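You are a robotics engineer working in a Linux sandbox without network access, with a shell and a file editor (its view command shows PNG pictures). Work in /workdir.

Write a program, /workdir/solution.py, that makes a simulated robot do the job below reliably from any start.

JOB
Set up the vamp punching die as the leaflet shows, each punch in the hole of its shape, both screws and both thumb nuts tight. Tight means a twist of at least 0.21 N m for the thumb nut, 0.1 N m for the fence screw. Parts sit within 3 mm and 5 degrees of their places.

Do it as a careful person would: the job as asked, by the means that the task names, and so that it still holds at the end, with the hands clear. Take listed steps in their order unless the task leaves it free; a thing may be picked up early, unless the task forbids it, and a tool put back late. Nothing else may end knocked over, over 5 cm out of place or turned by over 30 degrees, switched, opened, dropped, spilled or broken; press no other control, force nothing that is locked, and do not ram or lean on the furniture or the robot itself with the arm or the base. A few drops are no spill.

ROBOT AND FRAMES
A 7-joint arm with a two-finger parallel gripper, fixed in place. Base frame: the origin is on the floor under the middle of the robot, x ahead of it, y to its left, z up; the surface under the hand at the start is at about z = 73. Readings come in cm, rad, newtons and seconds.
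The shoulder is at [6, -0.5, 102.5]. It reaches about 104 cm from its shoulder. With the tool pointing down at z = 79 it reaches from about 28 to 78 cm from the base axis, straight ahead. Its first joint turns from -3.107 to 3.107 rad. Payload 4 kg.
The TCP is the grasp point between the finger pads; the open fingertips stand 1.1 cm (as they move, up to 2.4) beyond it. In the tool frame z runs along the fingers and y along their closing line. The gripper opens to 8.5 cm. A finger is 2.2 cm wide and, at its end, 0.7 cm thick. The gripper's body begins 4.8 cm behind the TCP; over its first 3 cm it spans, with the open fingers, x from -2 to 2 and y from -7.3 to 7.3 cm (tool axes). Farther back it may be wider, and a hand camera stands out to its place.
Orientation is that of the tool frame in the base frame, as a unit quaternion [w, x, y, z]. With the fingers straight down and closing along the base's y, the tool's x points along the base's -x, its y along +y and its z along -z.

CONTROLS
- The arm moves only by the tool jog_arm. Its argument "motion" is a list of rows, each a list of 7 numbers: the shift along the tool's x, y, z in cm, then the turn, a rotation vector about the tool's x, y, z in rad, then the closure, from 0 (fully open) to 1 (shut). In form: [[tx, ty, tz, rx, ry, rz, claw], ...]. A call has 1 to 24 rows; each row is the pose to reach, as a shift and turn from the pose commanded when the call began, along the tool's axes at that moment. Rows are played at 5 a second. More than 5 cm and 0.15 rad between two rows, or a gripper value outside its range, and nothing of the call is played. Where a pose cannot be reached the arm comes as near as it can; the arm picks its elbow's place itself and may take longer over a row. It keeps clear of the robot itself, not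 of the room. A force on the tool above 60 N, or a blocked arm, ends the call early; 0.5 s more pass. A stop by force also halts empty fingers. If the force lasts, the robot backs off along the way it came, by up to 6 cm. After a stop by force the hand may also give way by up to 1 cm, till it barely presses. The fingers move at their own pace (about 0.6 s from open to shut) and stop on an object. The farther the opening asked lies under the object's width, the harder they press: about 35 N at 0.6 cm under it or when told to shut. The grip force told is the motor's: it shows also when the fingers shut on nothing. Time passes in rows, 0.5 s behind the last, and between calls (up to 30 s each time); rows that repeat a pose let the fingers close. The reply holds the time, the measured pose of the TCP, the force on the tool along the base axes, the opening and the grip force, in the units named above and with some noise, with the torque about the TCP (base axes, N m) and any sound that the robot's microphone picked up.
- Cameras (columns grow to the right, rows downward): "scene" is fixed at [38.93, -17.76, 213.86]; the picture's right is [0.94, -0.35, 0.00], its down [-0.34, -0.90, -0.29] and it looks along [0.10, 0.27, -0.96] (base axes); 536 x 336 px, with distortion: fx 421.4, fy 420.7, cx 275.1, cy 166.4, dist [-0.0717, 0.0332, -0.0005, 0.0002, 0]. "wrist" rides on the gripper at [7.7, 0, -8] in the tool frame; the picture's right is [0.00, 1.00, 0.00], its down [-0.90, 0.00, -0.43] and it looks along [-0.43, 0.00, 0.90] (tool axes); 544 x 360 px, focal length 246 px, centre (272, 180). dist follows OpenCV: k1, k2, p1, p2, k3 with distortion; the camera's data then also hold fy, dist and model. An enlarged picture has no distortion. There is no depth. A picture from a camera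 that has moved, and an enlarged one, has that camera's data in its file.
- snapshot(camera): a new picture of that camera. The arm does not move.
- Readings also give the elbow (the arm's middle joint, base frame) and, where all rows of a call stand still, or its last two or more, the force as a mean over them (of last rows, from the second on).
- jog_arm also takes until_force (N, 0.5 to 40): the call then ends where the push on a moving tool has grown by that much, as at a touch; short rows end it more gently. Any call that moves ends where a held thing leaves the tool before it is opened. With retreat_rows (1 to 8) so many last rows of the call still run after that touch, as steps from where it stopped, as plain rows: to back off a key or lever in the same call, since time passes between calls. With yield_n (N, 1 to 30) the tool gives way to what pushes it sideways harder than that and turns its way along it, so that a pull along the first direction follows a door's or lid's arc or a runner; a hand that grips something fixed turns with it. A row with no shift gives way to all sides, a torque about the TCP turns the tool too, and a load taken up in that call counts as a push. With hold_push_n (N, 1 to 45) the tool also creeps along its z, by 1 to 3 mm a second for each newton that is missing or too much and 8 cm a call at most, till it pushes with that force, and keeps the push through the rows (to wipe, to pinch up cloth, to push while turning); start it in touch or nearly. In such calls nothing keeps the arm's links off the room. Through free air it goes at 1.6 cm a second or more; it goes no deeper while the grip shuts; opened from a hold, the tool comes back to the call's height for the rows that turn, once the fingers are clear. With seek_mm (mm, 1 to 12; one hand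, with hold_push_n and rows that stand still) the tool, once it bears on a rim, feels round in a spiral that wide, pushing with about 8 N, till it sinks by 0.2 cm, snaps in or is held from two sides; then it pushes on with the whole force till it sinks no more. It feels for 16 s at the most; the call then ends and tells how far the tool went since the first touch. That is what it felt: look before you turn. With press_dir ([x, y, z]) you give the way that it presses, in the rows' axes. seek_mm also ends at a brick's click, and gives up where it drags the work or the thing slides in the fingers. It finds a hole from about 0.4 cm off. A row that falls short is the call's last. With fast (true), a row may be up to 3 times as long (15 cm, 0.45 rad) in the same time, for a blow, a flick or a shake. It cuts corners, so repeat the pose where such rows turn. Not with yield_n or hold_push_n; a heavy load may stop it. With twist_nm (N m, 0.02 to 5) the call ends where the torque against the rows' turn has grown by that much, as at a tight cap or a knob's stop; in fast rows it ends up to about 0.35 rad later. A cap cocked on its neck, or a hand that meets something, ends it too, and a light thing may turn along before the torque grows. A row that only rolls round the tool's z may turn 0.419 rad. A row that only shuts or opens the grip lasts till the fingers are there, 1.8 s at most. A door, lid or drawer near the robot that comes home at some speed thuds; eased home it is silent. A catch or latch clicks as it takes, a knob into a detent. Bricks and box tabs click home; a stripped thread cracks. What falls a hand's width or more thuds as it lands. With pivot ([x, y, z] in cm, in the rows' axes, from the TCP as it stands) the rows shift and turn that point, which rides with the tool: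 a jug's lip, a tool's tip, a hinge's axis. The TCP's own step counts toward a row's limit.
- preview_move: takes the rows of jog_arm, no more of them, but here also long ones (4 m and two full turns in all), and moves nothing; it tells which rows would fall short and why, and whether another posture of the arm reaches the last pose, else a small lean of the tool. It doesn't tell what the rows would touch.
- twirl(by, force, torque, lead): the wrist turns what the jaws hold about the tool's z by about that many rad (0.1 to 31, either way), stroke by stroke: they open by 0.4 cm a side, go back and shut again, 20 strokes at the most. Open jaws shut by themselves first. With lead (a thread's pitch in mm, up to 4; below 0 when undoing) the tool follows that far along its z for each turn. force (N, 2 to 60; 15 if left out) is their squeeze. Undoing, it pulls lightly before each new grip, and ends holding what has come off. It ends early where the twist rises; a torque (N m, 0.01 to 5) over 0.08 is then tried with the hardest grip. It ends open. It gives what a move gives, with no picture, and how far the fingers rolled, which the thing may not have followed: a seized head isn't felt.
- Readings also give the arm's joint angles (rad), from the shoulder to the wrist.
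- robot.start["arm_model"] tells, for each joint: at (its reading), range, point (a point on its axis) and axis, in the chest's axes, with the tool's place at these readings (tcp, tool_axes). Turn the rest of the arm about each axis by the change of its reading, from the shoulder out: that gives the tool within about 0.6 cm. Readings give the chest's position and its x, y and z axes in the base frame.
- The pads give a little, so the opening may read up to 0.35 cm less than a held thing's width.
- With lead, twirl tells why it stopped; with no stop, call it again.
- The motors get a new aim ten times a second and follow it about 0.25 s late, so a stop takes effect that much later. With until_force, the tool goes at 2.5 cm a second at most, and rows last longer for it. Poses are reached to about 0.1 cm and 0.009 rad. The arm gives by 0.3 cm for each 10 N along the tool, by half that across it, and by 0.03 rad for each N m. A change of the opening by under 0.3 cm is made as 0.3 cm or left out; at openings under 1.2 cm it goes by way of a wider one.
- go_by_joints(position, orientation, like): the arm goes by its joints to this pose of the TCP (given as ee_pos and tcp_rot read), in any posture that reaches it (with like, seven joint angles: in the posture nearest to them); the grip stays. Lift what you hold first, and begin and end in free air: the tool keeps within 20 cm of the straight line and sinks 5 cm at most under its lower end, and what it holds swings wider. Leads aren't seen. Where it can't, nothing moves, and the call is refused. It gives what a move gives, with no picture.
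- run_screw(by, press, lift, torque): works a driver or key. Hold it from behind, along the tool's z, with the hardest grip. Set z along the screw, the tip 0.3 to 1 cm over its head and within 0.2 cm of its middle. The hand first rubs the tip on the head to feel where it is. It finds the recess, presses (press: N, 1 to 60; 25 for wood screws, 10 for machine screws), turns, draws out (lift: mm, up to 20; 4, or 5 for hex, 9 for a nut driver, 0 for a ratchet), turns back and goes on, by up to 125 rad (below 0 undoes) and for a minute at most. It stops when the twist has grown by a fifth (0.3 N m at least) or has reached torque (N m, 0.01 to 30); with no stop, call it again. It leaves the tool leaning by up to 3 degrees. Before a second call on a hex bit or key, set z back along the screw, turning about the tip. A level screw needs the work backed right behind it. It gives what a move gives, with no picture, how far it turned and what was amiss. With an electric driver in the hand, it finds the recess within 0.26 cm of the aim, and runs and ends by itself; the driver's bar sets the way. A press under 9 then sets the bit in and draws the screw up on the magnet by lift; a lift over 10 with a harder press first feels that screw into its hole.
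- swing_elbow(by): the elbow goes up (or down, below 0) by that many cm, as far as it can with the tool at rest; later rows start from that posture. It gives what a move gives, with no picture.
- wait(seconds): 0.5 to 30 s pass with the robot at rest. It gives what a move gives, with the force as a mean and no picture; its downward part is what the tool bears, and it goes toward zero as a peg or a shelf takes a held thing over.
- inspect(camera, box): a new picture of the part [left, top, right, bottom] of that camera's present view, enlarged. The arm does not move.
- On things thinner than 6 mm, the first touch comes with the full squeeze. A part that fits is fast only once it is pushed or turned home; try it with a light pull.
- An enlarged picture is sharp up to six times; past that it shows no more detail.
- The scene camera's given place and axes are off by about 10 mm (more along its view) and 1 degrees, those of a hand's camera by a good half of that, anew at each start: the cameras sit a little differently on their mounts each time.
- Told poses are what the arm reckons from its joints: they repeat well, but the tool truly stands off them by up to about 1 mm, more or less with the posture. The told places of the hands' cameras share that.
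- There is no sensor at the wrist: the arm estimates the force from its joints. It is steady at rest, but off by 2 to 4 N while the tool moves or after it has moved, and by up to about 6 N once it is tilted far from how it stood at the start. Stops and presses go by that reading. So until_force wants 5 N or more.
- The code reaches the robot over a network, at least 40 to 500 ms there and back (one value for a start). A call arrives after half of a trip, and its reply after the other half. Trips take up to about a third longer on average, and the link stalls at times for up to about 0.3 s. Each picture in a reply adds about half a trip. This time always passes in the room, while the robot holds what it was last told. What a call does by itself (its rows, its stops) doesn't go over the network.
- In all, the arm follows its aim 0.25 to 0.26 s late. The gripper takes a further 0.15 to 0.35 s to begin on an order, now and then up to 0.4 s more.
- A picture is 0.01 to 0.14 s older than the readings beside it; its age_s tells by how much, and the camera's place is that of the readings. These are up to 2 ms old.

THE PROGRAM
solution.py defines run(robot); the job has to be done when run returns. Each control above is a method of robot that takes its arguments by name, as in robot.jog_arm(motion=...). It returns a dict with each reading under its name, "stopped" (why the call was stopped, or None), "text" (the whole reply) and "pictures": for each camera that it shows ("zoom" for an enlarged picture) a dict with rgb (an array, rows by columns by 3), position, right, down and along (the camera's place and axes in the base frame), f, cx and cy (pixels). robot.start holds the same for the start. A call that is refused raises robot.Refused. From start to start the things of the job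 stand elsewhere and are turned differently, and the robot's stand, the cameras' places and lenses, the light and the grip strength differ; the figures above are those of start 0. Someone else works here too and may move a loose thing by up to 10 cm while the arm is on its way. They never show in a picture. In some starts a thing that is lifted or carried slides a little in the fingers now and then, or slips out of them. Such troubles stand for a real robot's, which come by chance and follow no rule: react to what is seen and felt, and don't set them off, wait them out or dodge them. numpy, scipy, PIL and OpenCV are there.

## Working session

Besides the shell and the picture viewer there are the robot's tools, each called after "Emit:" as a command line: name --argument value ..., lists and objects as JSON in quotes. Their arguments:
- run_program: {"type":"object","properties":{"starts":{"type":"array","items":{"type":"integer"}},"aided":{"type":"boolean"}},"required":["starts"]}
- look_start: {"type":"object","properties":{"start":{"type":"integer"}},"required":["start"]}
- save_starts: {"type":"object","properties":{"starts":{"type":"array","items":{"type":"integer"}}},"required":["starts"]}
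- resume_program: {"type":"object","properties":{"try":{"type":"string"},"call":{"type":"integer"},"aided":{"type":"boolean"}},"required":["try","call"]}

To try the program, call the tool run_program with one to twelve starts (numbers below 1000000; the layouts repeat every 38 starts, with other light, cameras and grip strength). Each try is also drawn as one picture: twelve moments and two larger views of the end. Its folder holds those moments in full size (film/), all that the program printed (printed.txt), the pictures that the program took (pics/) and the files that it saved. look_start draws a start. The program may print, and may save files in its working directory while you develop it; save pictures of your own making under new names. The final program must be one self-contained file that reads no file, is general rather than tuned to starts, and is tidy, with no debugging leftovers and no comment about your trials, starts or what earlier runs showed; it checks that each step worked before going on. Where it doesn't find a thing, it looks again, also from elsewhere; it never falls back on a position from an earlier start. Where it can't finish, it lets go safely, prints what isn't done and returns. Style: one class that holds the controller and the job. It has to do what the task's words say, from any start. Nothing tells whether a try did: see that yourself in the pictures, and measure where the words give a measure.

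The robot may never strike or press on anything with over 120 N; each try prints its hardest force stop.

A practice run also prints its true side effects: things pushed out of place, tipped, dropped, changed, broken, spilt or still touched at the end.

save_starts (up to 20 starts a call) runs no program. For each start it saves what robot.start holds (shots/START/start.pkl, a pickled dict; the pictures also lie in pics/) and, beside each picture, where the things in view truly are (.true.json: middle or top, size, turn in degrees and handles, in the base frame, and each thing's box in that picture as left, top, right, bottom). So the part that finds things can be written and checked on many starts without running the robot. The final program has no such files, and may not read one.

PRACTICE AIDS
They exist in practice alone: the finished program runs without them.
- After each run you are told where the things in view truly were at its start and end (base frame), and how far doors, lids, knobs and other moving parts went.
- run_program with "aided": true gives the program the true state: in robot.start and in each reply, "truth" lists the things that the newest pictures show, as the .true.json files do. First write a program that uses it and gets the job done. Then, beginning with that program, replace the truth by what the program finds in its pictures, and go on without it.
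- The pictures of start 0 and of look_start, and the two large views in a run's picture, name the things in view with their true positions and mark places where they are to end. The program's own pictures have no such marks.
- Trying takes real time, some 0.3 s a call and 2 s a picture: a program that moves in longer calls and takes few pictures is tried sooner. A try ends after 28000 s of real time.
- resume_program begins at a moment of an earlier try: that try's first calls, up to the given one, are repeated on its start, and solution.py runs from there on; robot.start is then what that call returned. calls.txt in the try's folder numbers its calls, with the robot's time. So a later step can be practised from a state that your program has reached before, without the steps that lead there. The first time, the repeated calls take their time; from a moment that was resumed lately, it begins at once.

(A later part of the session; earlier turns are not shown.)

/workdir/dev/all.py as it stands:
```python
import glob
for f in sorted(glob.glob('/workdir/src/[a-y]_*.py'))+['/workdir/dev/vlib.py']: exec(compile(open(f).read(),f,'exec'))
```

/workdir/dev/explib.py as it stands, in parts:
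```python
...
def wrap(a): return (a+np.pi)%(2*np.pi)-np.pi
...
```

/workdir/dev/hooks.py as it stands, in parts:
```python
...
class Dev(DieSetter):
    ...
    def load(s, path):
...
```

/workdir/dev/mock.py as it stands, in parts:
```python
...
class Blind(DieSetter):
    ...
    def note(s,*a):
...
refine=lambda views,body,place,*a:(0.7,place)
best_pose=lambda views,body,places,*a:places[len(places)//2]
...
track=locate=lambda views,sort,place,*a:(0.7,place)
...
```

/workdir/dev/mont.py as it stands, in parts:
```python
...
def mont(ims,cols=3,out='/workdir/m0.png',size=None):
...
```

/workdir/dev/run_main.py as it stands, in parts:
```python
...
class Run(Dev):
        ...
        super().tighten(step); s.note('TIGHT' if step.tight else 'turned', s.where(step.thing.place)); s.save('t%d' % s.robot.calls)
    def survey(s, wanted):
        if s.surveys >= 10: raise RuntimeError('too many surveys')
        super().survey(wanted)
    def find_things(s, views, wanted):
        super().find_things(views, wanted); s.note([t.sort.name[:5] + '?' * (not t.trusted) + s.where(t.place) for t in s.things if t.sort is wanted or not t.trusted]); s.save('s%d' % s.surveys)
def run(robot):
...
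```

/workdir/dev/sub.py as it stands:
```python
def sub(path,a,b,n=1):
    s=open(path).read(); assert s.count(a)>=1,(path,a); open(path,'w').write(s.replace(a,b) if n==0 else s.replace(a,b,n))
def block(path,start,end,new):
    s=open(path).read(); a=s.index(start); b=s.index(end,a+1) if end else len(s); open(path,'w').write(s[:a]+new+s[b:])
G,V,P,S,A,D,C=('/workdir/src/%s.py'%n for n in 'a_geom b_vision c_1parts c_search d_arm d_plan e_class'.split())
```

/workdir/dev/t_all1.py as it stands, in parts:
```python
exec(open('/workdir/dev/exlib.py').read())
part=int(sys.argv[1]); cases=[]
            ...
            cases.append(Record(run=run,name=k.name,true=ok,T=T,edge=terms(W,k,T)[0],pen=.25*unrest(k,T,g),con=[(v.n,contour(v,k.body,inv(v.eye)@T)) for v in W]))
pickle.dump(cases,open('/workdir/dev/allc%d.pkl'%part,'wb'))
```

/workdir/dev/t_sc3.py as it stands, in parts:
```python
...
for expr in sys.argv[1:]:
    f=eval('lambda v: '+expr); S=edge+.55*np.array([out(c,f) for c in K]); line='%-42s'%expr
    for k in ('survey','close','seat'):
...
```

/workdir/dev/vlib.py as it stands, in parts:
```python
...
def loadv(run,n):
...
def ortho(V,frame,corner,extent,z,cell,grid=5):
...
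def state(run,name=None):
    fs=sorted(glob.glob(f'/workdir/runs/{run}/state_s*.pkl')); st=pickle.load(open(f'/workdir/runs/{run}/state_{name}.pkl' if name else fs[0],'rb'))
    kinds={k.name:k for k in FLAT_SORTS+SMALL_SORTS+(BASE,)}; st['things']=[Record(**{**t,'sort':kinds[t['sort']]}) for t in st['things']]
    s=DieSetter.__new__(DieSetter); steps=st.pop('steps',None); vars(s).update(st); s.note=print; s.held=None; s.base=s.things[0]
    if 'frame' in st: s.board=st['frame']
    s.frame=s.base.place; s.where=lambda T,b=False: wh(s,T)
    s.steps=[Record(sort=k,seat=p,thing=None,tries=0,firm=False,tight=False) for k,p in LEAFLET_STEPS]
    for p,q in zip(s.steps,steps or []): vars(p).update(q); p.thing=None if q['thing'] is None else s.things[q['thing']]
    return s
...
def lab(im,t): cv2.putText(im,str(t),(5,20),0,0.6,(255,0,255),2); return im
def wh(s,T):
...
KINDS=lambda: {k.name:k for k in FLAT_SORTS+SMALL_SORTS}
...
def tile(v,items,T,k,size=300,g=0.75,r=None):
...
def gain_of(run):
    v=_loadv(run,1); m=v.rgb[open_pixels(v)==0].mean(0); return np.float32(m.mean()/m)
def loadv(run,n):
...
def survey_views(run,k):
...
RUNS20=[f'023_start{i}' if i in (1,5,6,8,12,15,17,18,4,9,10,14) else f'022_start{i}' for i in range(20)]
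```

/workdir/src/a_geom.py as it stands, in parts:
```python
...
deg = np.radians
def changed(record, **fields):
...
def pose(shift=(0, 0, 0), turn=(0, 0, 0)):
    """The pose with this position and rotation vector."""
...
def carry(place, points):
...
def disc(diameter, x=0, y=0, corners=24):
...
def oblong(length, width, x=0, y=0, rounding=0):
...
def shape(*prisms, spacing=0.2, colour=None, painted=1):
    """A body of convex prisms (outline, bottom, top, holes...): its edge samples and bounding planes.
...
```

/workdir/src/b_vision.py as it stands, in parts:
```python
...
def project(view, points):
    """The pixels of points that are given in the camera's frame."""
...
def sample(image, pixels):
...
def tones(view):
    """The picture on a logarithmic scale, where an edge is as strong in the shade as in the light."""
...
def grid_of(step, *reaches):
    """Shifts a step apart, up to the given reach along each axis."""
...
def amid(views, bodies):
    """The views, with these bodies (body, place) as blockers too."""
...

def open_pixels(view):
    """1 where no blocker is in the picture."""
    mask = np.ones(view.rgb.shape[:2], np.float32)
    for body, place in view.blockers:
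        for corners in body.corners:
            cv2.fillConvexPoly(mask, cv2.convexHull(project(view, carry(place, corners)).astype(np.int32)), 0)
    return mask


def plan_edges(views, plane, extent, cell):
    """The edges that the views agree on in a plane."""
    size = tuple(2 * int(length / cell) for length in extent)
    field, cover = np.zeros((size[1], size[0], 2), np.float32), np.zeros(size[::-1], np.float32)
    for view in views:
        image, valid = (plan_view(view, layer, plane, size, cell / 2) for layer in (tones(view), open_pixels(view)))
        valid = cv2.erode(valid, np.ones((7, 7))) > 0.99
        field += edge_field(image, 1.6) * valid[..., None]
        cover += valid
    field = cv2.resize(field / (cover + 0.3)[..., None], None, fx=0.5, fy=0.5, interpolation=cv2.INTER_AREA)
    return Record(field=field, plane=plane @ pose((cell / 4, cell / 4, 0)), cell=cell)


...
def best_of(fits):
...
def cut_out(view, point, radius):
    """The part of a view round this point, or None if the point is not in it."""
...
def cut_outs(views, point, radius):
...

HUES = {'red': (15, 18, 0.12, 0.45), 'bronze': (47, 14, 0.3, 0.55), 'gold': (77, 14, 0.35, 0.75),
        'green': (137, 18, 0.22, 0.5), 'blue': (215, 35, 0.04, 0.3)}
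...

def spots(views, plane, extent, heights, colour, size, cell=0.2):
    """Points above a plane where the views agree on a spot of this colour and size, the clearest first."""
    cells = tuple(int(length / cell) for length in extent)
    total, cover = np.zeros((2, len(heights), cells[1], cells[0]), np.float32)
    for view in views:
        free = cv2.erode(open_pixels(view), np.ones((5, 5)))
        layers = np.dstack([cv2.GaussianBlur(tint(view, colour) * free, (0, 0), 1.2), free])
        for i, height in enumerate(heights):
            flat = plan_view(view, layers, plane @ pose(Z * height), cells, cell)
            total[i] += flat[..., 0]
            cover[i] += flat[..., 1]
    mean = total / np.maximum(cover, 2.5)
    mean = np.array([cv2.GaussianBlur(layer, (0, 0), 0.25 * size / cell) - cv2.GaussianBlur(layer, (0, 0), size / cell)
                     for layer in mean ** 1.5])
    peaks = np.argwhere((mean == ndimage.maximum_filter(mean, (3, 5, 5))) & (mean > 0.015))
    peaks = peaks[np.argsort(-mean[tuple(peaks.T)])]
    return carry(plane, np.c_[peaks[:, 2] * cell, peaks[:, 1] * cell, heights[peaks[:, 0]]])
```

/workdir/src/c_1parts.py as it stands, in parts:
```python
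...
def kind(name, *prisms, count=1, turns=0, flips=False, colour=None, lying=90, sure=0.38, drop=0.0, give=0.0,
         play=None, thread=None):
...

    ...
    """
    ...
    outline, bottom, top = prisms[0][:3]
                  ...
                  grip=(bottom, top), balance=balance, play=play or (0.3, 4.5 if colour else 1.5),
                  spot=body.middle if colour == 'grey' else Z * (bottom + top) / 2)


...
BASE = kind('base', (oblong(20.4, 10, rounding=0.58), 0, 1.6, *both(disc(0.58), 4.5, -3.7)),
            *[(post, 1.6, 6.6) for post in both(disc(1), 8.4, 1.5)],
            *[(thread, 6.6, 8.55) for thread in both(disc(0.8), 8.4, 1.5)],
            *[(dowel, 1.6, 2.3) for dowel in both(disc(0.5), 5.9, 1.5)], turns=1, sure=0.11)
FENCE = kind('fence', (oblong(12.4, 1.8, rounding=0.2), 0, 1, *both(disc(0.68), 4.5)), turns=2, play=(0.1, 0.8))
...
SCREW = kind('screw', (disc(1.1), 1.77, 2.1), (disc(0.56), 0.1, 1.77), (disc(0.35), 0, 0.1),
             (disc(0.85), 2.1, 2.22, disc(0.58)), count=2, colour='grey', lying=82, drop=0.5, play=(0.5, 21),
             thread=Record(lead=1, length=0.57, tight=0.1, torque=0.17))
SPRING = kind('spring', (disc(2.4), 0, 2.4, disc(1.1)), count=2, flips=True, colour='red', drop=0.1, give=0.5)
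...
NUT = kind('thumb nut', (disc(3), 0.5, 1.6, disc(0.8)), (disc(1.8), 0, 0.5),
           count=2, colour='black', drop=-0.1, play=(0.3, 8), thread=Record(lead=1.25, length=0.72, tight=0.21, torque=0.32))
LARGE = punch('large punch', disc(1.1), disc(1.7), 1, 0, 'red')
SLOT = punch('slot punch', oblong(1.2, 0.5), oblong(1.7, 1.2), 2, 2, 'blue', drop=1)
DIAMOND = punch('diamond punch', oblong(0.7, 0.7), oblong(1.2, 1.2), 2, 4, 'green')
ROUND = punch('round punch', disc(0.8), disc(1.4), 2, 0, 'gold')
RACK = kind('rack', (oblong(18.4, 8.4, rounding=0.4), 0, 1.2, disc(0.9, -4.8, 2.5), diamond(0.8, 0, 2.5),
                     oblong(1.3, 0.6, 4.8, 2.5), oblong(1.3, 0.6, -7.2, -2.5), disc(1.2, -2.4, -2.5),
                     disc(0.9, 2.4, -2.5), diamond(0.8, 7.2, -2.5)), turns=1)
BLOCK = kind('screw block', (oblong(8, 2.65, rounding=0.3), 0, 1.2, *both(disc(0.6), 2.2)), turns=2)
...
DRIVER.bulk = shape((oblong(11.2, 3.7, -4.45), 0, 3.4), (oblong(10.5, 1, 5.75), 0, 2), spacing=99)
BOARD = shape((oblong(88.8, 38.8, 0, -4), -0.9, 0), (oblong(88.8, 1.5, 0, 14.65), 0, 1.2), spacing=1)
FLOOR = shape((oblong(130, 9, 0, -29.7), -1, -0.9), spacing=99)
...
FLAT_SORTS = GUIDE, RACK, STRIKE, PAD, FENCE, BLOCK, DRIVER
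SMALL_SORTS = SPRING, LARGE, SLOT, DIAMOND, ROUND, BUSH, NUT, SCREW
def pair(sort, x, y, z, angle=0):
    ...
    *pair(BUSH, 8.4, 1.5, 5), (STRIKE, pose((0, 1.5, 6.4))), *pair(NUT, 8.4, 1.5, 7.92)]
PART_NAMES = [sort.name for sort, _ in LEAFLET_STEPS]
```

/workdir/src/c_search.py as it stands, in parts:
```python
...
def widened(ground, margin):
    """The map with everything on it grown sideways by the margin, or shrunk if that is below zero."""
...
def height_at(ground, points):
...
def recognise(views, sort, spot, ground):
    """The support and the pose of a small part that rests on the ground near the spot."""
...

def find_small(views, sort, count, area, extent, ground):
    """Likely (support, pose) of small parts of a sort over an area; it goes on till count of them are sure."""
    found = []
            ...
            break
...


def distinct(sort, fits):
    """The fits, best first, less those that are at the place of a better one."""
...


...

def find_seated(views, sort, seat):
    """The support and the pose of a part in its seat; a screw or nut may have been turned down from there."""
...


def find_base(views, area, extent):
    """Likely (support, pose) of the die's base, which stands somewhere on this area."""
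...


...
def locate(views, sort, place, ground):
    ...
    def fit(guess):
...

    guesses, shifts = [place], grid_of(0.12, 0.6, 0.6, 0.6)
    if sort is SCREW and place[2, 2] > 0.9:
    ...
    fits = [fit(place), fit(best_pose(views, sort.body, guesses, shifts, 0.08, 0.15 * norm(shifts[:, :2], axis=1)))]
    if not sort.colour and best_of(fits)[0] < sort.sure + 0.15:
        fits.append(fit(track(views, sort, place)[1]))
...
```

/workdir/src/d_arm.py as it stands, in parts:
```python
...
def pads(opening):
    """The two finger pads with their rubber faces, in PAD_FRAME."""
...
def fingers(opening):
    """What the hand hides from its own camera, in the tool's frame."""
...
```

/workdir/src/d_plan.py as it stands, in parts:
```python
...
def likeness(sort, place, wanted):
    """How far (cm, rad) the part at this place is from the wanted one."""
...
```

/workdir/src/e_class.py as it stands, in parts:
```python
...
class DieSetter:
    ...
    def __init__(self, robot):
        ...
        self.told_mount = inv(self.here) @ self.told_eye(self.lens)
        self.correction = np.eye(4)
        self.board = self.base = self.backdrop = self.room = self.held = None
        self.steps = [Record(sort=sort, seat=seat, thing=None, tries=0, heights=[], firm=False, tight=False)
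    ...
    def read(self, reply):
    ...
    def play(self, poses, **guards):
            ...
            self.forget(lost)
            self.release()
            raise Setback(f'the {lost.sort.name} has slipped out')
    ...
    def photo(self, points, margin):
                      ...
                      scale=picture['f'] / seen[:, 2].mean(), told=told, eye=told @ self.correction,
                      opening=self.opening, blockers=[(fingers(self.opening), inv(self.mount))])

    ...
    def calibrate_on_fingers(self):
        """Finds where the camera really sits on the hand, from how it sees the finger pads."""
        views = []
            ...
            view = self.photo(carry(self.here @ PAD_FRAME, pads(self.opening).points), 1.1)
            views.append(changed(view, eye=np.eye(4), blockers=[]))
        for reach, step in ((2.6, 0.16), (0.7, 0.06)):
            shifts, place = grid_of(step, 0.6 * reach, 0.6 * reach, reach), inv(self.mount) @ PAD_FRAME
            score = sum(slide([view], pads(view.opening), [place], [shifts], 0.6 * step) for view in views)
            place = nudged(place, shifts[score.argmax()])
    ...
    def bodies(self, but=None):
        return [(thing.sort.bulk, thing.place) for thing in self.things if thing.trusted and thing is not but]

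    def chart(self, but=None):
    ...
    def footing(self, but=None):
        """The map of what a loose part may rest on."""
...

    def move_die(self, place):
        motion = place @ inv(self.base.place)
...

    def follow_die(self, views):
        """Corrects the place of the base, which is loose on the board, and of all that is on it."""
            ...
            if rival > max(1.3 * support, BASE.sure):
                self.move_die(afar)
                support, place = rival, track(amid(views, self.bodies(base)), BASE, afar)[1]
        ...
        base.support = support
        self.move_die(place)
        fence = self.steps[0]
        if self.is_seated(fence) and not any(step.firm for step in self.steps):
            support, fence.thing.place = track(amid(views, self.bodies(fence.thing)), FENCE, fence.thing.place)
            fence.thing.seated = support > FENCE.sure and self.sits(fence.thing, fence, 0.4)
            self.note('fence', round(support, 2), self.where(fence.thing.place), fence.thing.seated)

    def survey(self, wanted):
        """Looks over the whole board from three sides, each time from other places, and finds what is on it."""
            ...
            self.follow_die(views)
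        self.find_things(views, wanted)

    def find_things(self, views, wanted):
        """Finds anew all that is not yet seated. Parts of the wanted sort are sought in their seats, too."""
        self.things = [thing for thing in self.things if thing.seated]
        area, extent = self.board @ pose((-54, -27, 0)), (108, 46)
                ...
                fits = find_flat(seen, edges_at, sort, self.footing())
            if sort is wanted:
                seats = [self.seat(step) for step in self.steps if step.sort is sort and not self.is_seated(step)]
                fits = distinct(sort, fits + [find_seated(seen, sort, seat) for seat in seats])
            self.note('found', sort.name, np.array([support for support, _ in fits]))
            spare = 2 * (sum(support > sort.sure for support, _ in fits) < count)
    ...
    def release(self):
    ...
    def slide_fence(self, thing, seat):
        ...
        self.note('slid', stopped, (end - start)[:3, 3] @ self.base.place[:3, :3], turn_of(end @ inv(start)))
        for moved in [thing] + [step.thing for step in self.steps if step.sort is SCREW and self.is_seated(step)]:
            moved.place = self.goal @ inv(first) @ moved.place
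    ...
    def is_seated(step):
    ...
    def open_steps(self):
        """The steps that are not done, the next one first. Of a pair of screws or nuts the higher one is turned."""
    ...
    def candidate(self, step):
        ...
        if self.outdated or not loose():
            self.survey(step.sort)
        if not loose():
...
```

```bash
cd /workdir && export OPENBLAS_NUM_THREADS=1 && cat > dev/t_all2.py <<'EOF'
exec(open('/workdir/dev/exlib.py').read())
K=sum((pickle.load(open('/workdir/dev/allc%d.pkl'%p,'rb')) for p in (0,1)),[]); KD=KINDS()
lv=lru_cache(40)(loadv)
for c in K:
    k=KD[c.name]; c.V=[]
    for n,con in c.con:
        v=lv(c.run,n); w=cut_out(v,carry(c.T,k.spot),5 if k is NUT else 2.5); w=changed(w,rgb=w.rgb.copy(),blockers=[],con=(con[1]+(w.centre-v.centre),con[2],con[3])); c.V.append(w)
OLD={'red': (15, 18, 0.12, 0.45), 'bronze': (47, 14, 0.3, 0.55), 'gold': (77, 14, 0.35, 0.75),'green': (137, 18, 0.22, 0.5), 'blue': (215, 35, 0.04, 0.3)}
def chan(v,wb):
    r,g,b=cv2.split(tones(changed(v,rgb=np.minimum(v.rgb*(v.balance/v.balance.min()),255)) if wb else v)); return (g,*cv2.cartToPolar(r-g,g-b))
def hue(v,par,wb=True):
    g,p,h=chan(v,wb); m,w,a,b=par; return np.exp(-(wrap(h-deg(m))/deg(w))**4)*((p-a)/(b-a)).clip(0,1)
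def usual(v,l,st=.8):
    step=max(1,round(v.scale*st)); return cv2.resize(ndimage.median_filter(l[step//2::step,step//2::step],9),l.shape[::-1])
def black_old(v):
    g,p,h=chan(v,False); return (1.4-p/(.7*usual(v,p)+.03)).clip(0,1)*((usual(v,g)-g)/.3+.7).clip(.25,1)
def black(v,a=.1,d=.2):
    g,p,h=chan(v,True); w=p*np.cos(h-deg(60)); return ((usual(v,w)-w)/a-d).clip(0,1)*((usual(v,g)-g)/.3+.7).clip(.25,1)*((.25-p)/.1).clip(0,1)
def black2(v,w0=.04,a=.06,p1=.25):
    g,p,h=chan(v,True); w=p*np.cos(h-deg(60)); return ((w0-w)/a).clip(0,1)*((usual(v,g)-g)/.3+.7).clip(.25,1)*((p1-p)/.1).clip(0,1)
def out(c,f):
    st=[]
    for v in c.V:
        px,n,b=v.con
        if b.any(): st.extend(sample(np.float32(f(v)),px[b,None]+v.scale*np.array([-0.2,-0.1,0.15,0.3])[:,None]*n[b,None])@[.5,.5,-.5,-.5])
    return np.sum(st)/(len(st)+10)
def rate(colour,*exprs):
  for expr in exprs:
    f=eval('lambda v: '+expr); line='%-36s'%expr
    for k in SMALL_SORTS:
        if k.colour!=colour: continue
        Q=[c for c in K if c.name==k.name]; S=np.array([.8*c.edge-c.pen+.55*out(c,f) for c in Q]); true=np.array([c.true for c in Q]); t,n=np.sort(S[true]),np.sort(np.r_[S[~true],0,0,0])
        line+=' | %s T %.2f %.2f %.2f F %.2f %.2f'%(k.name[:5],t[0],t[len(t)//10],np.median(t),n[-1],n[-3])
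    print(line,flush=True)
exec(sys.argv[1])
EOF
python3 dev/t_all2.py "
rate('red','hue(v,OLD[\"red\"],0)','hue(v,(8,20,.08,.4))','hue(v,(5,22,.06,.35))')
rate('bronze','hue(v,OLD[\"bronze\"],0)','hue(v,(48,16,.2,.45))','hue(v,(45,15,.2,.45))','hue(v,(48,16,.25,.5))')
rate('gold','hue(v,OLD[\"gold\"],0)','hue(v,(82,15,.25,.65))','hue(v,(85,17,.25,.6))')
rate('green','hue(v,OLD[\"green\"],0)','hue(v,(150,20,.2,.48))','hue(v,(150,22,.16,.4))')
rate('blue','hue(v,OLD[\"blue\"],0)','hue(v,(217,25,.1,.36))','hue(v,(215,30,.12,.38))')
rate('black','black_old(v)','black(v)','black(v,.07,.3)','black2(v)','black2(v,.06,.08)','black2(v,.03,.05)')
"
```

```text
hue(v,OLD["red"],0)                  | sprin T 0.38 0.46 0.49 F 0.20 0.19 | large T 0.33 0.38 0.40 F 0.25 0.23
hue(v,(8,20,.08,.4))                 | sprin T 0.38 0.46 0.49 F 0.20 0.19 | large T 0.33 0.38 0.40 F 0.25 0.23
hue(v,(5,22,.06,.35))                | sprin T 0.38 0.46 0.49 F 0.20 0.19 | large T 0.33 0.38 0.40 F 0.25 0.23
hue(v,OLD["bronze"],0)               | bush T 0.32 0.46 0.49 F 0.23 0.21
hue(v,(48,16,.2,.45))                | bush T 0.32 0.46 0.49 F 0.23 0.21
hue(v,(45,15,.2,.45))                | bush T 0.32 0.46 0.49 F 0.23 0.21
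hue(v,(48,16,.25,.5))                | bush T 0.32 0.46 0.49 F 0.23 0.21
hue(v,OLD["gold"],0)                 | round T 0.23 0.35 0.38 F 0.17 0.15
hue(v,(82,15,.25,.65))               | round T 0.23 0.35 0.38 F 0.17 0.15
hue(v,(85,17,.25,.6))                | round T 0.23 0.35 0.38 F 0.17 0.15
hue(v,OLD["green"],0)                | diamo T 0.26 0.32 0.36 F 0.20 0.15
hue(v,(150,20,.2,.48))               | diamo T 0.26 0.32 0.36 F 0.20 0.15
hue(v,(150,22,.16,.4))               | diamo T 0.26 0.32 0.36 F 0.20 0.15
hue(v,OLD["blue"],0)                 | slot  T 0.33 0.37 0.40 F 0.23 0.18
hue(v,(217,25,.1,.36))               | slot  T 0.33 0.37 0.40 F 0.23 0.18
hue(v,(215,30,.12,.38))              | slot  T 0.33 0.37 0.40 F 0.23 0.18
black_old(v)                         | thumb T 0.35 0.38 0.42 F 0.20 0.18
black(v)                             | thumb T 0.35 0.38 0.42 F 0.20 0.18
black(v,.07,.3)                      | thumb T 0.35 0.38 0.42 F 0.20 0.18
black2(v)                            | thumb T 0.35 0.38 0.42 F 0.20 0.18
black2(v,.06,.08)                    | thumb T 0.35 0.38 0.42 F 0.20 0.18
black2(v,.03,.05)                    | thumb T 0.35 0.38 0.42 F 0.20 0.18
```

```bash
cd /workdir && export OPENBLAS_NUM_THREADS=1 && sed -i 's/v=lv(c.run,n); w=cut_out/v=cut_out(lv(c.run,n),carry(c.T,k.spot),5); w=cut_out/' dev/t_all2.py && python3 dev/t_all2.py "
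rate('red','hue(v,OLD[\"red\"],0)','hue(v,(8,20,.08,.4))','hue(v,(5,22,.06,.35))')
rate('bronze','hue(v,OLD[\"bronze\"],0)','hue(v,(48,16,.2,.45))','hue(v,(45,15,.2,.45))','hue(v,(48,16,.25,.5))')
rate('gold','hue(v,OLD[\"gold\"],0)','hue(v,(82,15,.25,.65))','hue(v,(85,17,.25,.6))')
rate('green','hue(v,OLD[\"green\"],0)','hue(v,(150,20,.2,.48))','hue(v,(150,22,.16,.4))')
rate('blue','hue(v,OLD[\"blue\"],0)','hue(v,(217,25,.1,.36))','hue(v,(215,30,.12,.38))')
rate('black','black_old(v)','black(v)','black(v,.07,.3)','black2(v)','black2(v,.06,.08)','black2(v,.03,.05)')
"
```

```text
hue(v,OLD["red"],0)                  | sprin T 0.67 0.86 0.96 F 0.29 0.28 | large T 0.70 0.74 0.83 F 0.26 0.24
hue(v,(8,20,.08,.4))                 | sprin T 0.76 0.85 0.96 F 0.29 0.28 | large T 0.69 0.71 0.81 F 0.25 0.23
hue(v,(5,22,.06,.35))                | sprin T 0.79 0.82 0.94 F 0.30 0.28 | large T 0.69 0.72 0.81 F 0.25 0.23
hue(v,OLD["bronze"],0)               | bush T 0.51 0.67 0.78 F 0.22 0.22
hue(v,(48,16,.2,.45))                | bush T 0.55 0.72 0.82 F 0.23 0.21
hue(v,(45,15,.2,.45))                | bush T 0.54 0.67 0.79 F 0.22 0.21
hue(v,(48,16,.25,.5))                | bush T 0.50 0.66 0.80 F 0.22 0.21
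hue(v,OLD["gold"],0)                 | round T 0.47 0.57 0.65 F 0.19 0.17
hue(v,(82,15,.25,.65))               | round T 0.41 0.51 0.63 F 0.18 0.17
hue(v,(85,17,.25,.6))                | round T 0.39 0.49 0.61 F 0.18 0.17
hue(v,OLD["green"],0)                | diamo T 0.41 0.53 0.65 F 0.21 0.16
hue(v,(150,20,.2,.48))               | diamo T 0.44 0.51 0.62 F 0.22 0.16
hue(v,(150,22,.16,.4))               | diamo T 0.47 0.56 0.66 F 0.23 0.16
hue(v,OLD["blue"],0)                 | slot  T 0.59 0.64 0.71 F 0.23 0.22
hue(v,(217,25,.1,.36))               | slot  T 0.56 0.64 0.68 F 0.23 0.22
hue(v,(215,30,.12,.38))              | slot  T 0.57 0.63 0.69 F 0.23 0.22
black_old(v)                         | thumb T 0.44 0.57 0.64 F 0.26 0.24
black(v)                             | thumb T 0.40 0.57 0.72 F 0.28 0.19
black(v,.07,.3)                      | thumb T 0.39 0.59 0.73 F 0.29 0.20
black2(v)                            | thumb T 0.43 0.51 0.59 F 0.24 0.22
black2(v,.06,.08)                    | thumb T 0.42 0.51 0.60 F 0.24 0.21
black2(v,.03,.05)                    | thumb T 0.44 0.51 0.58 F 0.24 0.23
```

```bash
cd /workdir && export OPENBLAS_NUM_THREADS=1 && python3 dev/t_all2.py "
rate('gold','hue(v,(82,17,.2,.55))','hue(v,(90,22,.3,.6))','hue(v,(86,20,.35,.7))','hue(v,(78,16,.3,.7))','hue(v,(77,16,.35,.7),0)','hue(v,(80,16,.3,.7),0)')
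rate('green','hue(v,(150,24,.13,.35))','hue(v,(137,20,.18,.42),0)','hue(v,(140,22,.16,.38),0)')
def black3(v,a=.5,c=.04,d=.1):
    g,p,h=chan(v,True); w=p*np.cos(h-deg(60)); u=usual(v,w); return ((u-w)/(a*abs(u)+c)-d).clip(0,1)*((usual(v,g)-g)/.3+.7).clip(.25,1)*((.25-p)/.1).clip(0,1)
rate('black','black3(v)','black3(v,.7,.04,0)','black3(v,.7,.03,0)','black3(v,1,.06,-.3)')
for n in ('round punch','diamond punch','thumb nut'): print(n,[(c.run[9:],round(c.edge,2),round(c.pen,2),len(c.V)) for c in sorted([c for c in K if c.name==n and c.true],key=lambda c:.8*c.edge-c.pen+.55*out(c,lambda v:tint(v,KD[n].colour)))[:3]])
" | sed 's/np.float64//g'
```

```text
hue(v,(82,17,.2,.55))                | round T 0.46 0.54 0.67 F 0.19 0.17
hue(v,(90,22,.3,.6))                 | round T 0.38 0.48 0.59 F 0.17 0.17
hue(v,(86,20,.35,.7))                | round T 0.40 0.50 0.61 F 0.18 0.17
hue(v,(78,16,.3,.7))                 | round T 0.49 0.56 0.68 F 0.19 0.17
hue(v,(77,16,.35,.7),0)              | round T 0.48 0.59 0.69 F 0.20 0.17
hue(v,(80,16,.3,.7),0)               | round T 0.45 0.56 0.64 F 0.19 0.18
hue(v,(150,24,.13,.35))              | diamo T 0.50 0.59 0.68 F 0.24 0.16
hue(v,(137,20,.18,.42),0)            | diamo T 0.44 0.58 0.69 F 0.22 0.16
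hue(v,(140,22,.16,.38),0)            | diamo T 0.44 0.58 0.69 F 0.21 0.16
black3(v)                            | thumb T 0.39 0.60 0.71 F 0.29 0.20
black3(v,.7,.04,0)                   | thumb T 0.39 0.59 0.69 F 0.28 0.21
black3(v,.7,.03,0)                   | thumb T 0.39 0.60 0.69 F 0.28 0.21
black3(v,1,.06,-.3)                  | thumb T 0.39 0.57 0.64 F 0.27 0.21
round punch [('15', (0.38), 0.0, 3), ('2', (0.29), 0.0, 3), ('13', (0.46), 0.0, 3)]
diamond punch [('15', (0.36), 0.0, 3), ('15', (0.4), 0.0, 3), ('4', (0.44), 0.0, 3)]
thumb nut [('4', (0.51), 0.0, 6), ('18', (0.54), 0.0, 6), ('9', (0.44), 0.0, 3)]
```

```bash
cd /workdir && export OPENBLAS_NUM_THREADS=1 && python3 dev/t_all2.py "
def black4(v,o=.06,a=1.4,b=.7,c=.03):
    g,p,h=chan(v,True); p=np.hypot(p*np.cos(h),p*np.sin(h)+o); return (a-p/(b*usual(v,p)+c)).clip(0,1)*((usual(v,g)-g)/.3+.7).clip(.25,1)
rate('black','black4(v)','black4(v,.08)','black4(v,.06,1.4,.7,.01)','black4(v,.07,1.6,.6,.01)')
"
```

```text
black4(v)                            | thumb T 0.50 0.57 0.63 F 0.26 0.23
black4(v,.08)                        | thumb T 0.51 0.57 0.63 F 0.25 0.22
black4(v,.06,1.4,.7,.01)             | thumb T 0.52 0.59 0.67 F 0.26 0.23
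black4(v,.07,1.6,.6,.01)             | thumb T 0.53 0.61 0.68 F 0.26 0.23
```

```bash
cd /workdir && export OPENBLAS_NUM_THREADS=1 && cat > /tmp/e3.py <<'EOF'
exec(open('/workdir/dev/sub.py').read())
block(V,"HUES = {","def spots(",'''HUES = {'red': (8, 20, 0.08, 0.4), 'bronze': (48, 16, 0.2, 0.45), 'gold': (78, 16, 0.28, 0.68),
        'green': (150, 24, 0.13, 0.35), 'blue': (217, 28, 0.1, 0.33)}


def tint(view, colour):
    """How much each pixel looks like this colour, from 0 to 1.

    Black, which is bluish, is told by being paler and darker than what is round it; grey by being paler or glinting.
    """
    def usual(layer, size):
        step = max(1, round(view.scale * size / 9))
        return cv2.resize(ndimage.median_filter(layer[step // 2::step, step // 2::step], 9), layer.shape[::-1])

    red, green, blue = cv2.split(tones(changed(view, rgb=np.minimum(view.rgb * view.balance, 255))))
    purity, hue = cv2.cartToPolar(red - green, green - blue + 0.07 * (colour == 'black'))
    if colour == 'black':
        paler, darker = 1.6 - purity / (0.6 * usual(purity, 7.2) + 0.01), (usual(green, 7.2) - green) / 0.3
        return paler.clip(0, 1) * (darker + 0.7).clip(0.25, 1)
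    if colour == 'grey':
        around, patch = usual(purity, 3.2), np.ones([max(3, round(0.35 * view.scale) | 1)] * 2)
        glint = cv2.morphologyEx(green, cv2.MORPH_CLOSE, patch) - cv2.morphologyEx(green, cv2.MORPH_OPEN, patch)
        paler = ((around - purity) / (0.5 * around + 0.06)).clip(0, 1)
        return ((0.2 - purity) / 0.12).clip(0, 1) * (paler + 5 * glint - 0.3).clip(0, 1)
    middle, width, weak, strong = HUES[colour]
    return np.exp(-(wrap(hue - deg(middle)) / deg(width)) ** 4) * ((purity - weak) / (strong - weak)).clip(0, 1)


''')
sub(C,"        self.correction = np.eye(4)\n","        self.correction, self.balance = np.eye(4), np.ones(3, np.float32)\n")
sub(C,"opening=self.opening, blockers=","opening=self.opening, balance=self.balance, blockers=")
sub(C,'''        """Finds where the camera really sits on the hand, from how it sees the finger pads."""''',
 '''        """Finds where the camera really sits on the hand, and its colour cast, from how it sees the grey fingers."""''')
sub(C,'''            views.append(changed(view, eye=np.eye(4), blockers=[]))
''','''            views.append(changed(view, eye=np.eye(4), blockers=[]))
            grey = view.rgb[open_pixels(view) == 0].mean(0) + 1
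            self.balance = np.float32(grey.max() / grey)
''')
# parts
sub(P,"lying=82, drop=0.5, play=(0.5, 21),\n             thread","lying=82, sure=0.35, drop=0.5,\n             play=(0.5, 21), thread")
sub(P,"spot=body.middle if colour == 'grey' else Z * (bottom + top) / 2)","spot=body.middle if colour == 'grey' else Z * (bottom + top) / 2, sockets=[])")
sub(P,'''PART_NAMES = ''','''FENCE.sockets, BLOCK.sockets = pair(SCREW, 4.5, 0, -0.17), pair(SCREW, 2.2, 0, 0.57)
RACK.sockets = [(sort, pose((x, y, 0), Z * np.pi / 4 * (sort is DIAMOND))) for sort, x, y in (
    (ROUND, -4.8, 2.5), (DIAMOND, 0, 2.5), (SLOT, 4.8, 2.5),
    (SLOT, -7.2, -2.5), (LARGE, -2.4, -2.5), (ROUND, 2.4, -2.5), (DIAMOND, 7.2, -2.5))]
PART_NAMES = ''')
block(S,"def find_small(","def distinct(",'''def leads(views, sort, count, area, extent, ground):
    """Spots where small parts of a sort may be: first those beside the known things, then those on the flat ones."""
    search = area, extent, np.arange(-0.3, 11, 0.7), sort.colour, np.ptp(sort.outline[:, 0])
    yield from spots(views, *search)[:count + 9]
    flat = [id(other.bulk) for other in (BASE, *FLAT_SORTS)]
    found = spots([changed(view, blockers=[pair for pair in view.blockers if id(pair[0]) not in flat])
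                   for view in views], *search)
    low, high = height_at(ground, found), height_at(widened(ground, 1), found)
    yield from found[(high > ground.level + 0.3) & (found[:, 2] > low - 0.3) & (found[:, 2] < high + 3.5)][:12]


def find_small(views, sort, count, area, extent, ground):
    """Likely (support, pose) of small parts of a sort over an area; it goes on till count of them are clear."""
    found, width = [], np.ptp(sort.outline[:, 0])
    for spot in leads(views, sort, count, area, extent, ground):
        if all(support < sort.sure or norm((carry(place, sort.spot) - spot)[:2]) > width / 2 for support, place in found):
            found = distinct(sort, found + [recognise(views, sort, spot, ground)])
        if sum(support > sort.sure + 0.07 for support, _ in found) >= count:
            break
    return found


''')
block(S,"def find_seated(","def find_base(",'''def stances(sort, place):
    """The place, and for a screw that stands in a hole there the ways in which it may lean."""
    angles = deg([6, 12, 17] if sort is SCREW and place[2, 2] > 0.9 else [])
    return [place] + [pose(place[:3, 3], (*lean, 0)) for angle in angles for lean in disc(2 * angle, corners=12)]


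def find_seated(views, sort, seat):
    """The support and the pose of a part in a seat; a screw or nut may have gone down from there."""
    shifts = grid_of(0.12, 0.24, 0.24, 0.72 if sort.thread else 0.12)
    guess = best_pose(views, sort.body, stances(sort, seat), shifts[shifts[:, 2] < 0.3], 0.1)
    return best_of(refine(views, sort.body, place, (0.2, 0.2, 0.3, 0.05, 0.05, 0.05), (0.3, 0.2, 0.1))
                   for place in (seat, guess))


''')
block(S,"    guesses, shifts = [place], grid_of(0.12, 0.6","    if not sort.colour and best_of",'''    shifts = grid_of(0.12, 0.6, 0.6, 0.6)
    nearby = best_pose(views, sort.body, stances(sort, place), shifts, 0.08, 0.15 * norm(shifts[:, :2], axis=1))
    fits = [fit(place), fit(nearby)]
''')
block(C,"    def move_die(","    def follow_die(",'''    def relocate(self, carrier, place):
        """Takes a flat thing to be at this place, with all that stands on it."""
        back, half = inv(carrier.place), carrier.sort.outline.max(0)
        for thing in self.things:
            if (abs(back @ thing.place)[:2, 3] < half).all():
                thing.place = place @ back @ thing.place

''')
sub(C,"self.move_die(afar)","self.relocate(base, afar)")
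sub(C,"self.move_die(place)","self.relocate(base, place)")
sub(C,'''            support, fence.thing.place = track(amid(views, self.bodies(fence.thing)), FENCE, fence.thing.place)
''','''            support, place = track(amid(views, self.bodies(fence.thing)), FENCE, fence.thing.place)
            self.relocate(fence.thing, place)
''')
block(C,"        for moved in [thing] + [step.thing","        self.release()","        self.relocate(thing, self.goal @ inv(first) @ thing.place)\n")
sub(C,"def survey(self, wanted):","def survey(self):")
sub(C,"self.find_things(views, wanted)","self.find_things(views)")
sub(C,"self.survey(step.sort)","self.survey()")
sub(C,'''    def find_things(self, views, wanted):
        """Finds anew all that is not yet seated. Parts of the wanted sort are sought in their seats, too."""
''','''    def sockets(self, sort):
        """The holes and seats in which a part of this sort may stand without being known to."""
        holes = [thing.place @ hole for thing in self.things for other, hole in thing.sort.sockets if other is sort]
        return holes + [self.base.place @ step.seat for step in self.steps
                        if step.sort is sort and step.tries and not self.is_seated(step)]

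    def find_things(self, views):
        """Finds anew all that is not yet seated."""
''')
block(C,"            if sort is wanted:","            self.note('found'",'''            fits = distinct(sort, fits + [find_seated(seen, sort, socket) for socket in self.sockets(sort)])
''')
sub('/workdir/dev/run_main.py',"(s, wanted)","(s)"); sub('/workdir/dev/run_main.py',"survey(wanted)","survey()"); sub('/workdir/dev/run_main.py',"views, wanted)","views)",0)
sub('/workdir/dev/run_main.py',"t.sort is wanted","t.sort is s.open_steps()[0].sort")
sub('/workdir/dev/vlib.py',"m.mean()/m","m.max()/m"); sub('/workdir/dev/vlib.py',"tries=0,firm","tries=0,heights=[],firm")
EOF
python3 /tmp/e3.py; grep -n "wanted" src/e_class.py dev/mock.py; cat > dev/t_surv.py <<'EOF'
exec(open('/workdir/dev/all.py').read())
for run,k in eval(sys.argv[1]):
    s=state(run,f's{k}'); V=[loadv(run,n) for n in survey_views(run,k)]; old=list(s.things); notes=[]; s.note=lambda *a: notes.append(a); t0=time.process_time()
    s.find_things(V); out=[]
    for t in s.things:
        d=min([likeness(t.sort,t.place,o.place) for o in old if o.sort is t.sort and o.trusted==t.trusted],default=(9,9))
        if d[0]>0.35 or d[1]>deg(25): out.append('NEW '+t.sort.name[:5]+'?'*(not t.trusted)+wh(s,t.place))
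    for o in old:
        d=min([likeness(t.sort,t.place,o.place) for t in s.things if o.sort is t.sort and t.trusted],default=(9,9))
        if o.trusted and (d[0]>0.35 or d[1]>deg(25)): out.append('GONE '+o.sort.name[:5]+wh(s,o.place))
    print(run[4:],k,'%.0fs'%(time.process_time()-t0),*[a[1][:3]+' '+' '.join('%.0f'%(100*x) for x in a[2][:4])+';' for a in notes if KINDS()[a[1]].colour],*out,flush=True)
EOF
(python3 dev/t_surv.py "[('023_start1',1),('023_start15',1),('023_start1',8)]" > /tmp/o0 2>&1 & python3 dev/t_surv.py "[('023_start12',k) for k in (2,3,4)]" > /tmp/o1 2>&1; wait); cat /tmp/o0 /tmp/o1
```

```text
dev/mock.py:41:    def find_things(s,views,wanted):
start1 1 50s spr 101 99; lar 90 11; slo 83 78 16 13; dia 87 70 13 12; rou 75 71 33 21; bus 98 87; thu 72 67; scr 61 55 21 21; NEW round[27.42 2.01 0.14 t0 h0.0]
start15 1 40s spr 77 76; lar 71 10; slo 70 65 13 12; dia 53 49 12 10; rou 56 49 8 7; bus 74 55 24 18; thu 63 62; scr 51 46 16 12;
start1 8 35s rou 65 41 35 31; bus 99 83; thu 70 65; NEW round[27.39 1.94 0.08 t1 h-0.0]
start12 2 79s spr 102 99; lar 92 11; slo 79 68 16 15; dia 80 75 13 10; rou 72 67 9 8; bus 101 91; thu 66 62; scr 61 57 41 37; NEW screw[-3.43 -3.05 1.51 t7 h45.0]
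start12 3 62s spr 101 99; lar 91 11; slo 72 67 13 13; dia 68 68 13 11; rou 79 73 7 6; bus 97 87; thu 69 65; scr 78 65 36 29;
start12 4 52s spr 103 97; lar 91 11; slo 75 68 17 14; dia 81 72 13 10; rou 72 67 9 7; bus 100 91; thu 66 62; scr 65 57 38 20; NEW screw[-5.63 0.74 1.83 t81 h-4.4]
```

```bash
cd /workdir && export OPENBLAS_NUM_THREADS=1 && cat > dev/t_false.py <<'EOF'
exec(open('/workdir/dev/all.py').read())
ims=[]; k=KINDS()[sys.argv[2]]
for run,n in ([('023_start12',2),('023_start12',4)]*(k is SCREW)+[(r,1) for r in RUNS20])[int(sys.argv[1])::2]:
    s=state(run,f's{n}'); V=[loadv(run,m) for m in survey_views(run,n)]; s.things=[t for t in s.things if t.sort is not k]
    seen=amid(V,s.bodies()+[s.backdrop,(FLOOR,s.board)]); g=s.footing(); area,extent=s.board@pose((-54,-27,0)),(108,46)
    fits=distinct(k,find_small(seen,k,3,area,extent,g)+[find_seated(seen,k,p) for p in s.sockets(k)])
    print(run[4:],*['%.2f'%a for a,_ in fits[:5]],end=' | ',flush=True)
    for a,T in fits[2:5]:
        W=cut_outs(seen,carry(T,k.spot),5)
        ims.append((a,[lab(tile(v,[(k.body,T)],T,k,200,1,2.2),'%s %.2f n%d'%(run[9:],a,len(W))) for v in (W*2)[:2]]))
pickle.dump(ims,open('/tmp/f%s.pkl'%sys.argv[1],'wb'))
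EOF
cat > dev/m_false.py <<'EOF'
exec(open('/workdir/dev/all.py').read())
I=sorted(sum((pickle.load(open('/tmp/f%d.pkl'%p,'rb')) for p in (0,1)),[]),key=lambda x:-x[0])[:12]
mont(sum((x[1] for x in I),[]),8,'/workdir/m0.png',None)
EOF
(python3 dev/t_false.py 0 screw > /tmp/o0 2>&1 & python3 dev/t_false.py 1 screw > /tmp/o1 2>&1; wait); cat /tmp/o0 /tmp/o1; python3 dev/m_false.py
```

```text
start12 0.61 0.57 0.41 0.37 0.29 | start0 0.58 0.57 0.41 0.37 0.28 | start2 0.54 0.52 0.38 0.33 0.32 | start4 0.55 0.53 0.44 0.24 0.22 | start6 0.48 0.45 0.41 0.41 0.26 | start8 0.56 0.50 0.38 0.38 0.36 | start10 0.52 0.51 0.40 0.39 0.30 | start12 0.61 0.60 0.45 0.29 0.26 | start14 0.50 0.50 0.38 0.36 0.31 | start16 0.61 0.52 0.40 0.39 0.39 | start18 0.59 0.54 0.43 0.41 0.32 | start12 0.79 0.65 0.38 0.37 0.33 | start1 0.61 0.55 0.46 0.21 0.21 | start3 0.51 0.50 0.41 0.39 0.33 | start5 0.59 0.55 0.41 0.41 0.36 | start7 0.53 0.51 0.41 0.39 0.32 | start9 0.51 0.49 0.39 0.39 0.38 | start11 0.56 0.52 0.44 0.29 0.28 | start13 0.61 0.57 0.31 0.30 0.29 | start15 0.51 0.46 0.31 0.30 0.30 | start17 0.60 0.52 0.42 0.36 0.30 | start19 0.59 0.55 0.37 0.37 0.36 | 
```

View /workdir/m0.png

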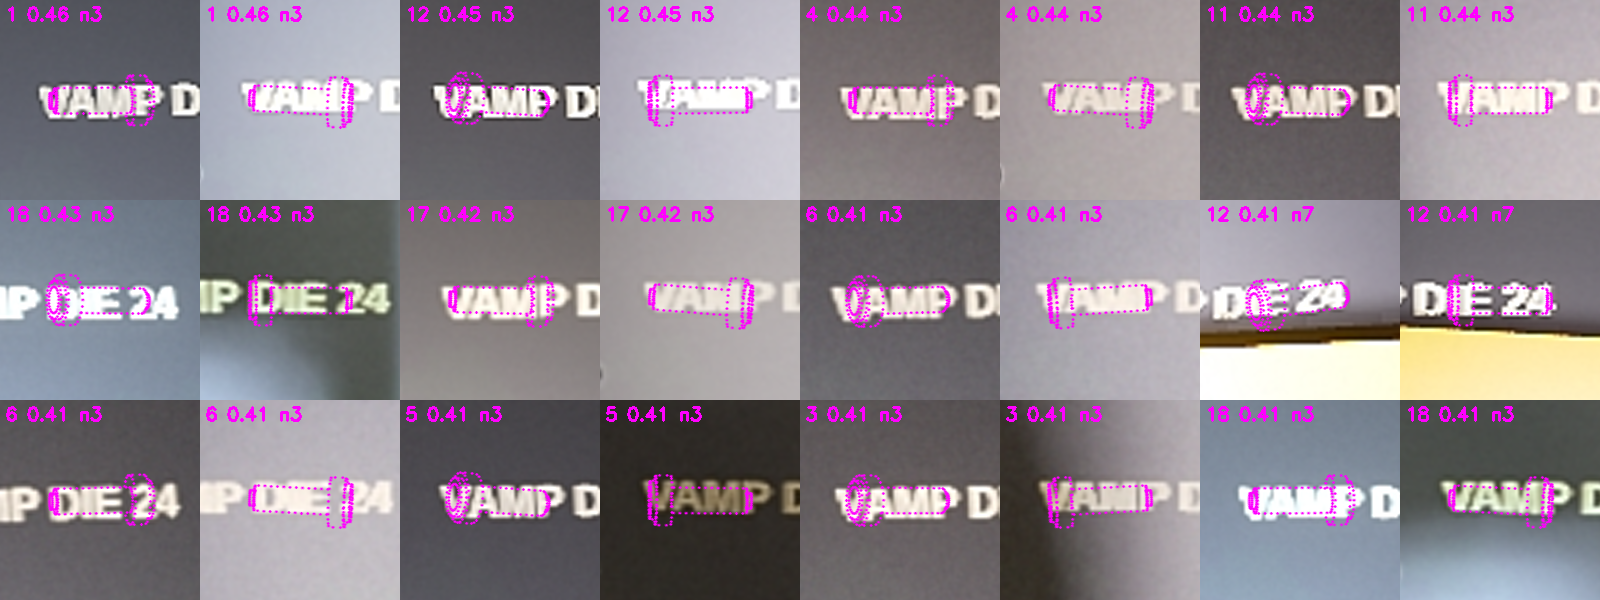

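```bash
cd /workdir && export OPENBLAS_NUM_THREADS=1 && python3 - <<'EOF'
exec(open('/workdir/dev/all.py').read())
for run in ('023_start12','023_start5','023_start1'):
    s=state(run,'s1'); V=[loadv(run,n) for n in (4,5,6,7)]
    im=ortho(V,s.frame,(-3.8,-3.2),(7.6,3),1.6,0.02,0).astype(float).mean(2); m=im>np.median(im)+0.4*(im.max()-np.median(im)); y,x=np.nonzero(m[::-1])
    print(np.percentile(x,[.2,99.8])*.02-3.8,np.percentile(y,[.2,99.8])*.02-3.2)
EOF
```

```text
[-3.04   3.044] [-2.18 -1.44]
[-3.039  3.08 ] [-2.16 -1.42]
[-3.02  3.08] [-2.18 -1.42]
```

```bash
cd /workdir && export OPENBLAS_NUM_THREADS=1 && cat > /tmp/e4.py <<'EOF'
exec(open('/workdir/dev/sub.py').read())
sub(P,"BOARD = shape(","LETTERING = shape((oblong(6.4, 1, 0, -1.8), 1.55, 1.6), spacing=99, colour='grey')\nBOARD = shape(")
block(V,"def open_pixels(","def plan_edges(",'''def open_pixels(view, colour=None):
    """1 where no blocker is in the picture, or none of this colour."""
    mask = np.ones(view.rgb.shape[:2], np.float32)
    for body, place in view.blockers:
        for corners in body.corners if colour in (None, body.colour) else []:
            cv2.fillConvexPoly(mask, cv2.convexHull(project(view, carry(place, corners)).astype(np.int32)), 0)
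    return mask


''')
sub(V,"(paler + 5 * glint - 0.3).clip(0, 1)","(paler + 5 * glint - 0.3).clip(0, 1) * open_pixels(view, colour)")
sub(C,'''        return [(thing.sort.bulk, thing.place) for thing in self.things if thing.trusted and thing is not but]
''','''        known = [(thing.sort.bulk, thing.place) for thing in self.things if thing.trusted and thing is not but]
        return known + [(LETTERING, self.base.place)]
''')
EOF
python3 /tmp/e4.py; (python3 dev/t_false.py 0 screw > /tmp/o0 2>&1 & python3 dev/t_false.py 1 screw > /tmp/o1 2>&1; wait); cat /tmp/o0 /tmp/o1; python3 dev/m_false.py
```

```text
start12 0.62 0.57 0.29 0.27 0.27 | start0 0.58 0.57 0.29 0.28 0.28 | start2 0.54 0.52 0.35 0.32 0.31 | start4 0.55 0.53 0.37 0.29 0.29 | start6 0.48 0.45 0.26 0.25 0.24 | start8 0.56 0.50 0.38 0.36 0.32 | start10 0.52 0.51 0.30 0.29 0.29 | start12 0.61 0.60 0.29 0.27 0.26 | start14 0.50 0.50 0.31 0.29 0.26 | start16 0.61 0.52 0.32 0.32 0.32 | start18 0.59 0.54 0.37 0.37 0.32 | start12 0.79 0.65 0.37 0.29 0.23 | start1 0.61 0.55 0.35 0.28 0.25 | start3 0.51 0.50 0.33 0.29 0.27 | start5 0.59 0.55 0.36 0.30 0.29 | start7 0.53 0.51 0.34 0.32 0.29 | start9 0.51 0.49 0.39 0.38 0.36 | start11 0.56 0.52 0.31 0.29 0.28 | start13 0.61 0.57 0.29 0.27 0.26 | start15 0.51 0.46 0.33 0.29 0.27 | start17 0.60 0.52 0.33 0.30 0.30 | start19 0.59 0.55 0.36 0.34 0.34 | 
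```

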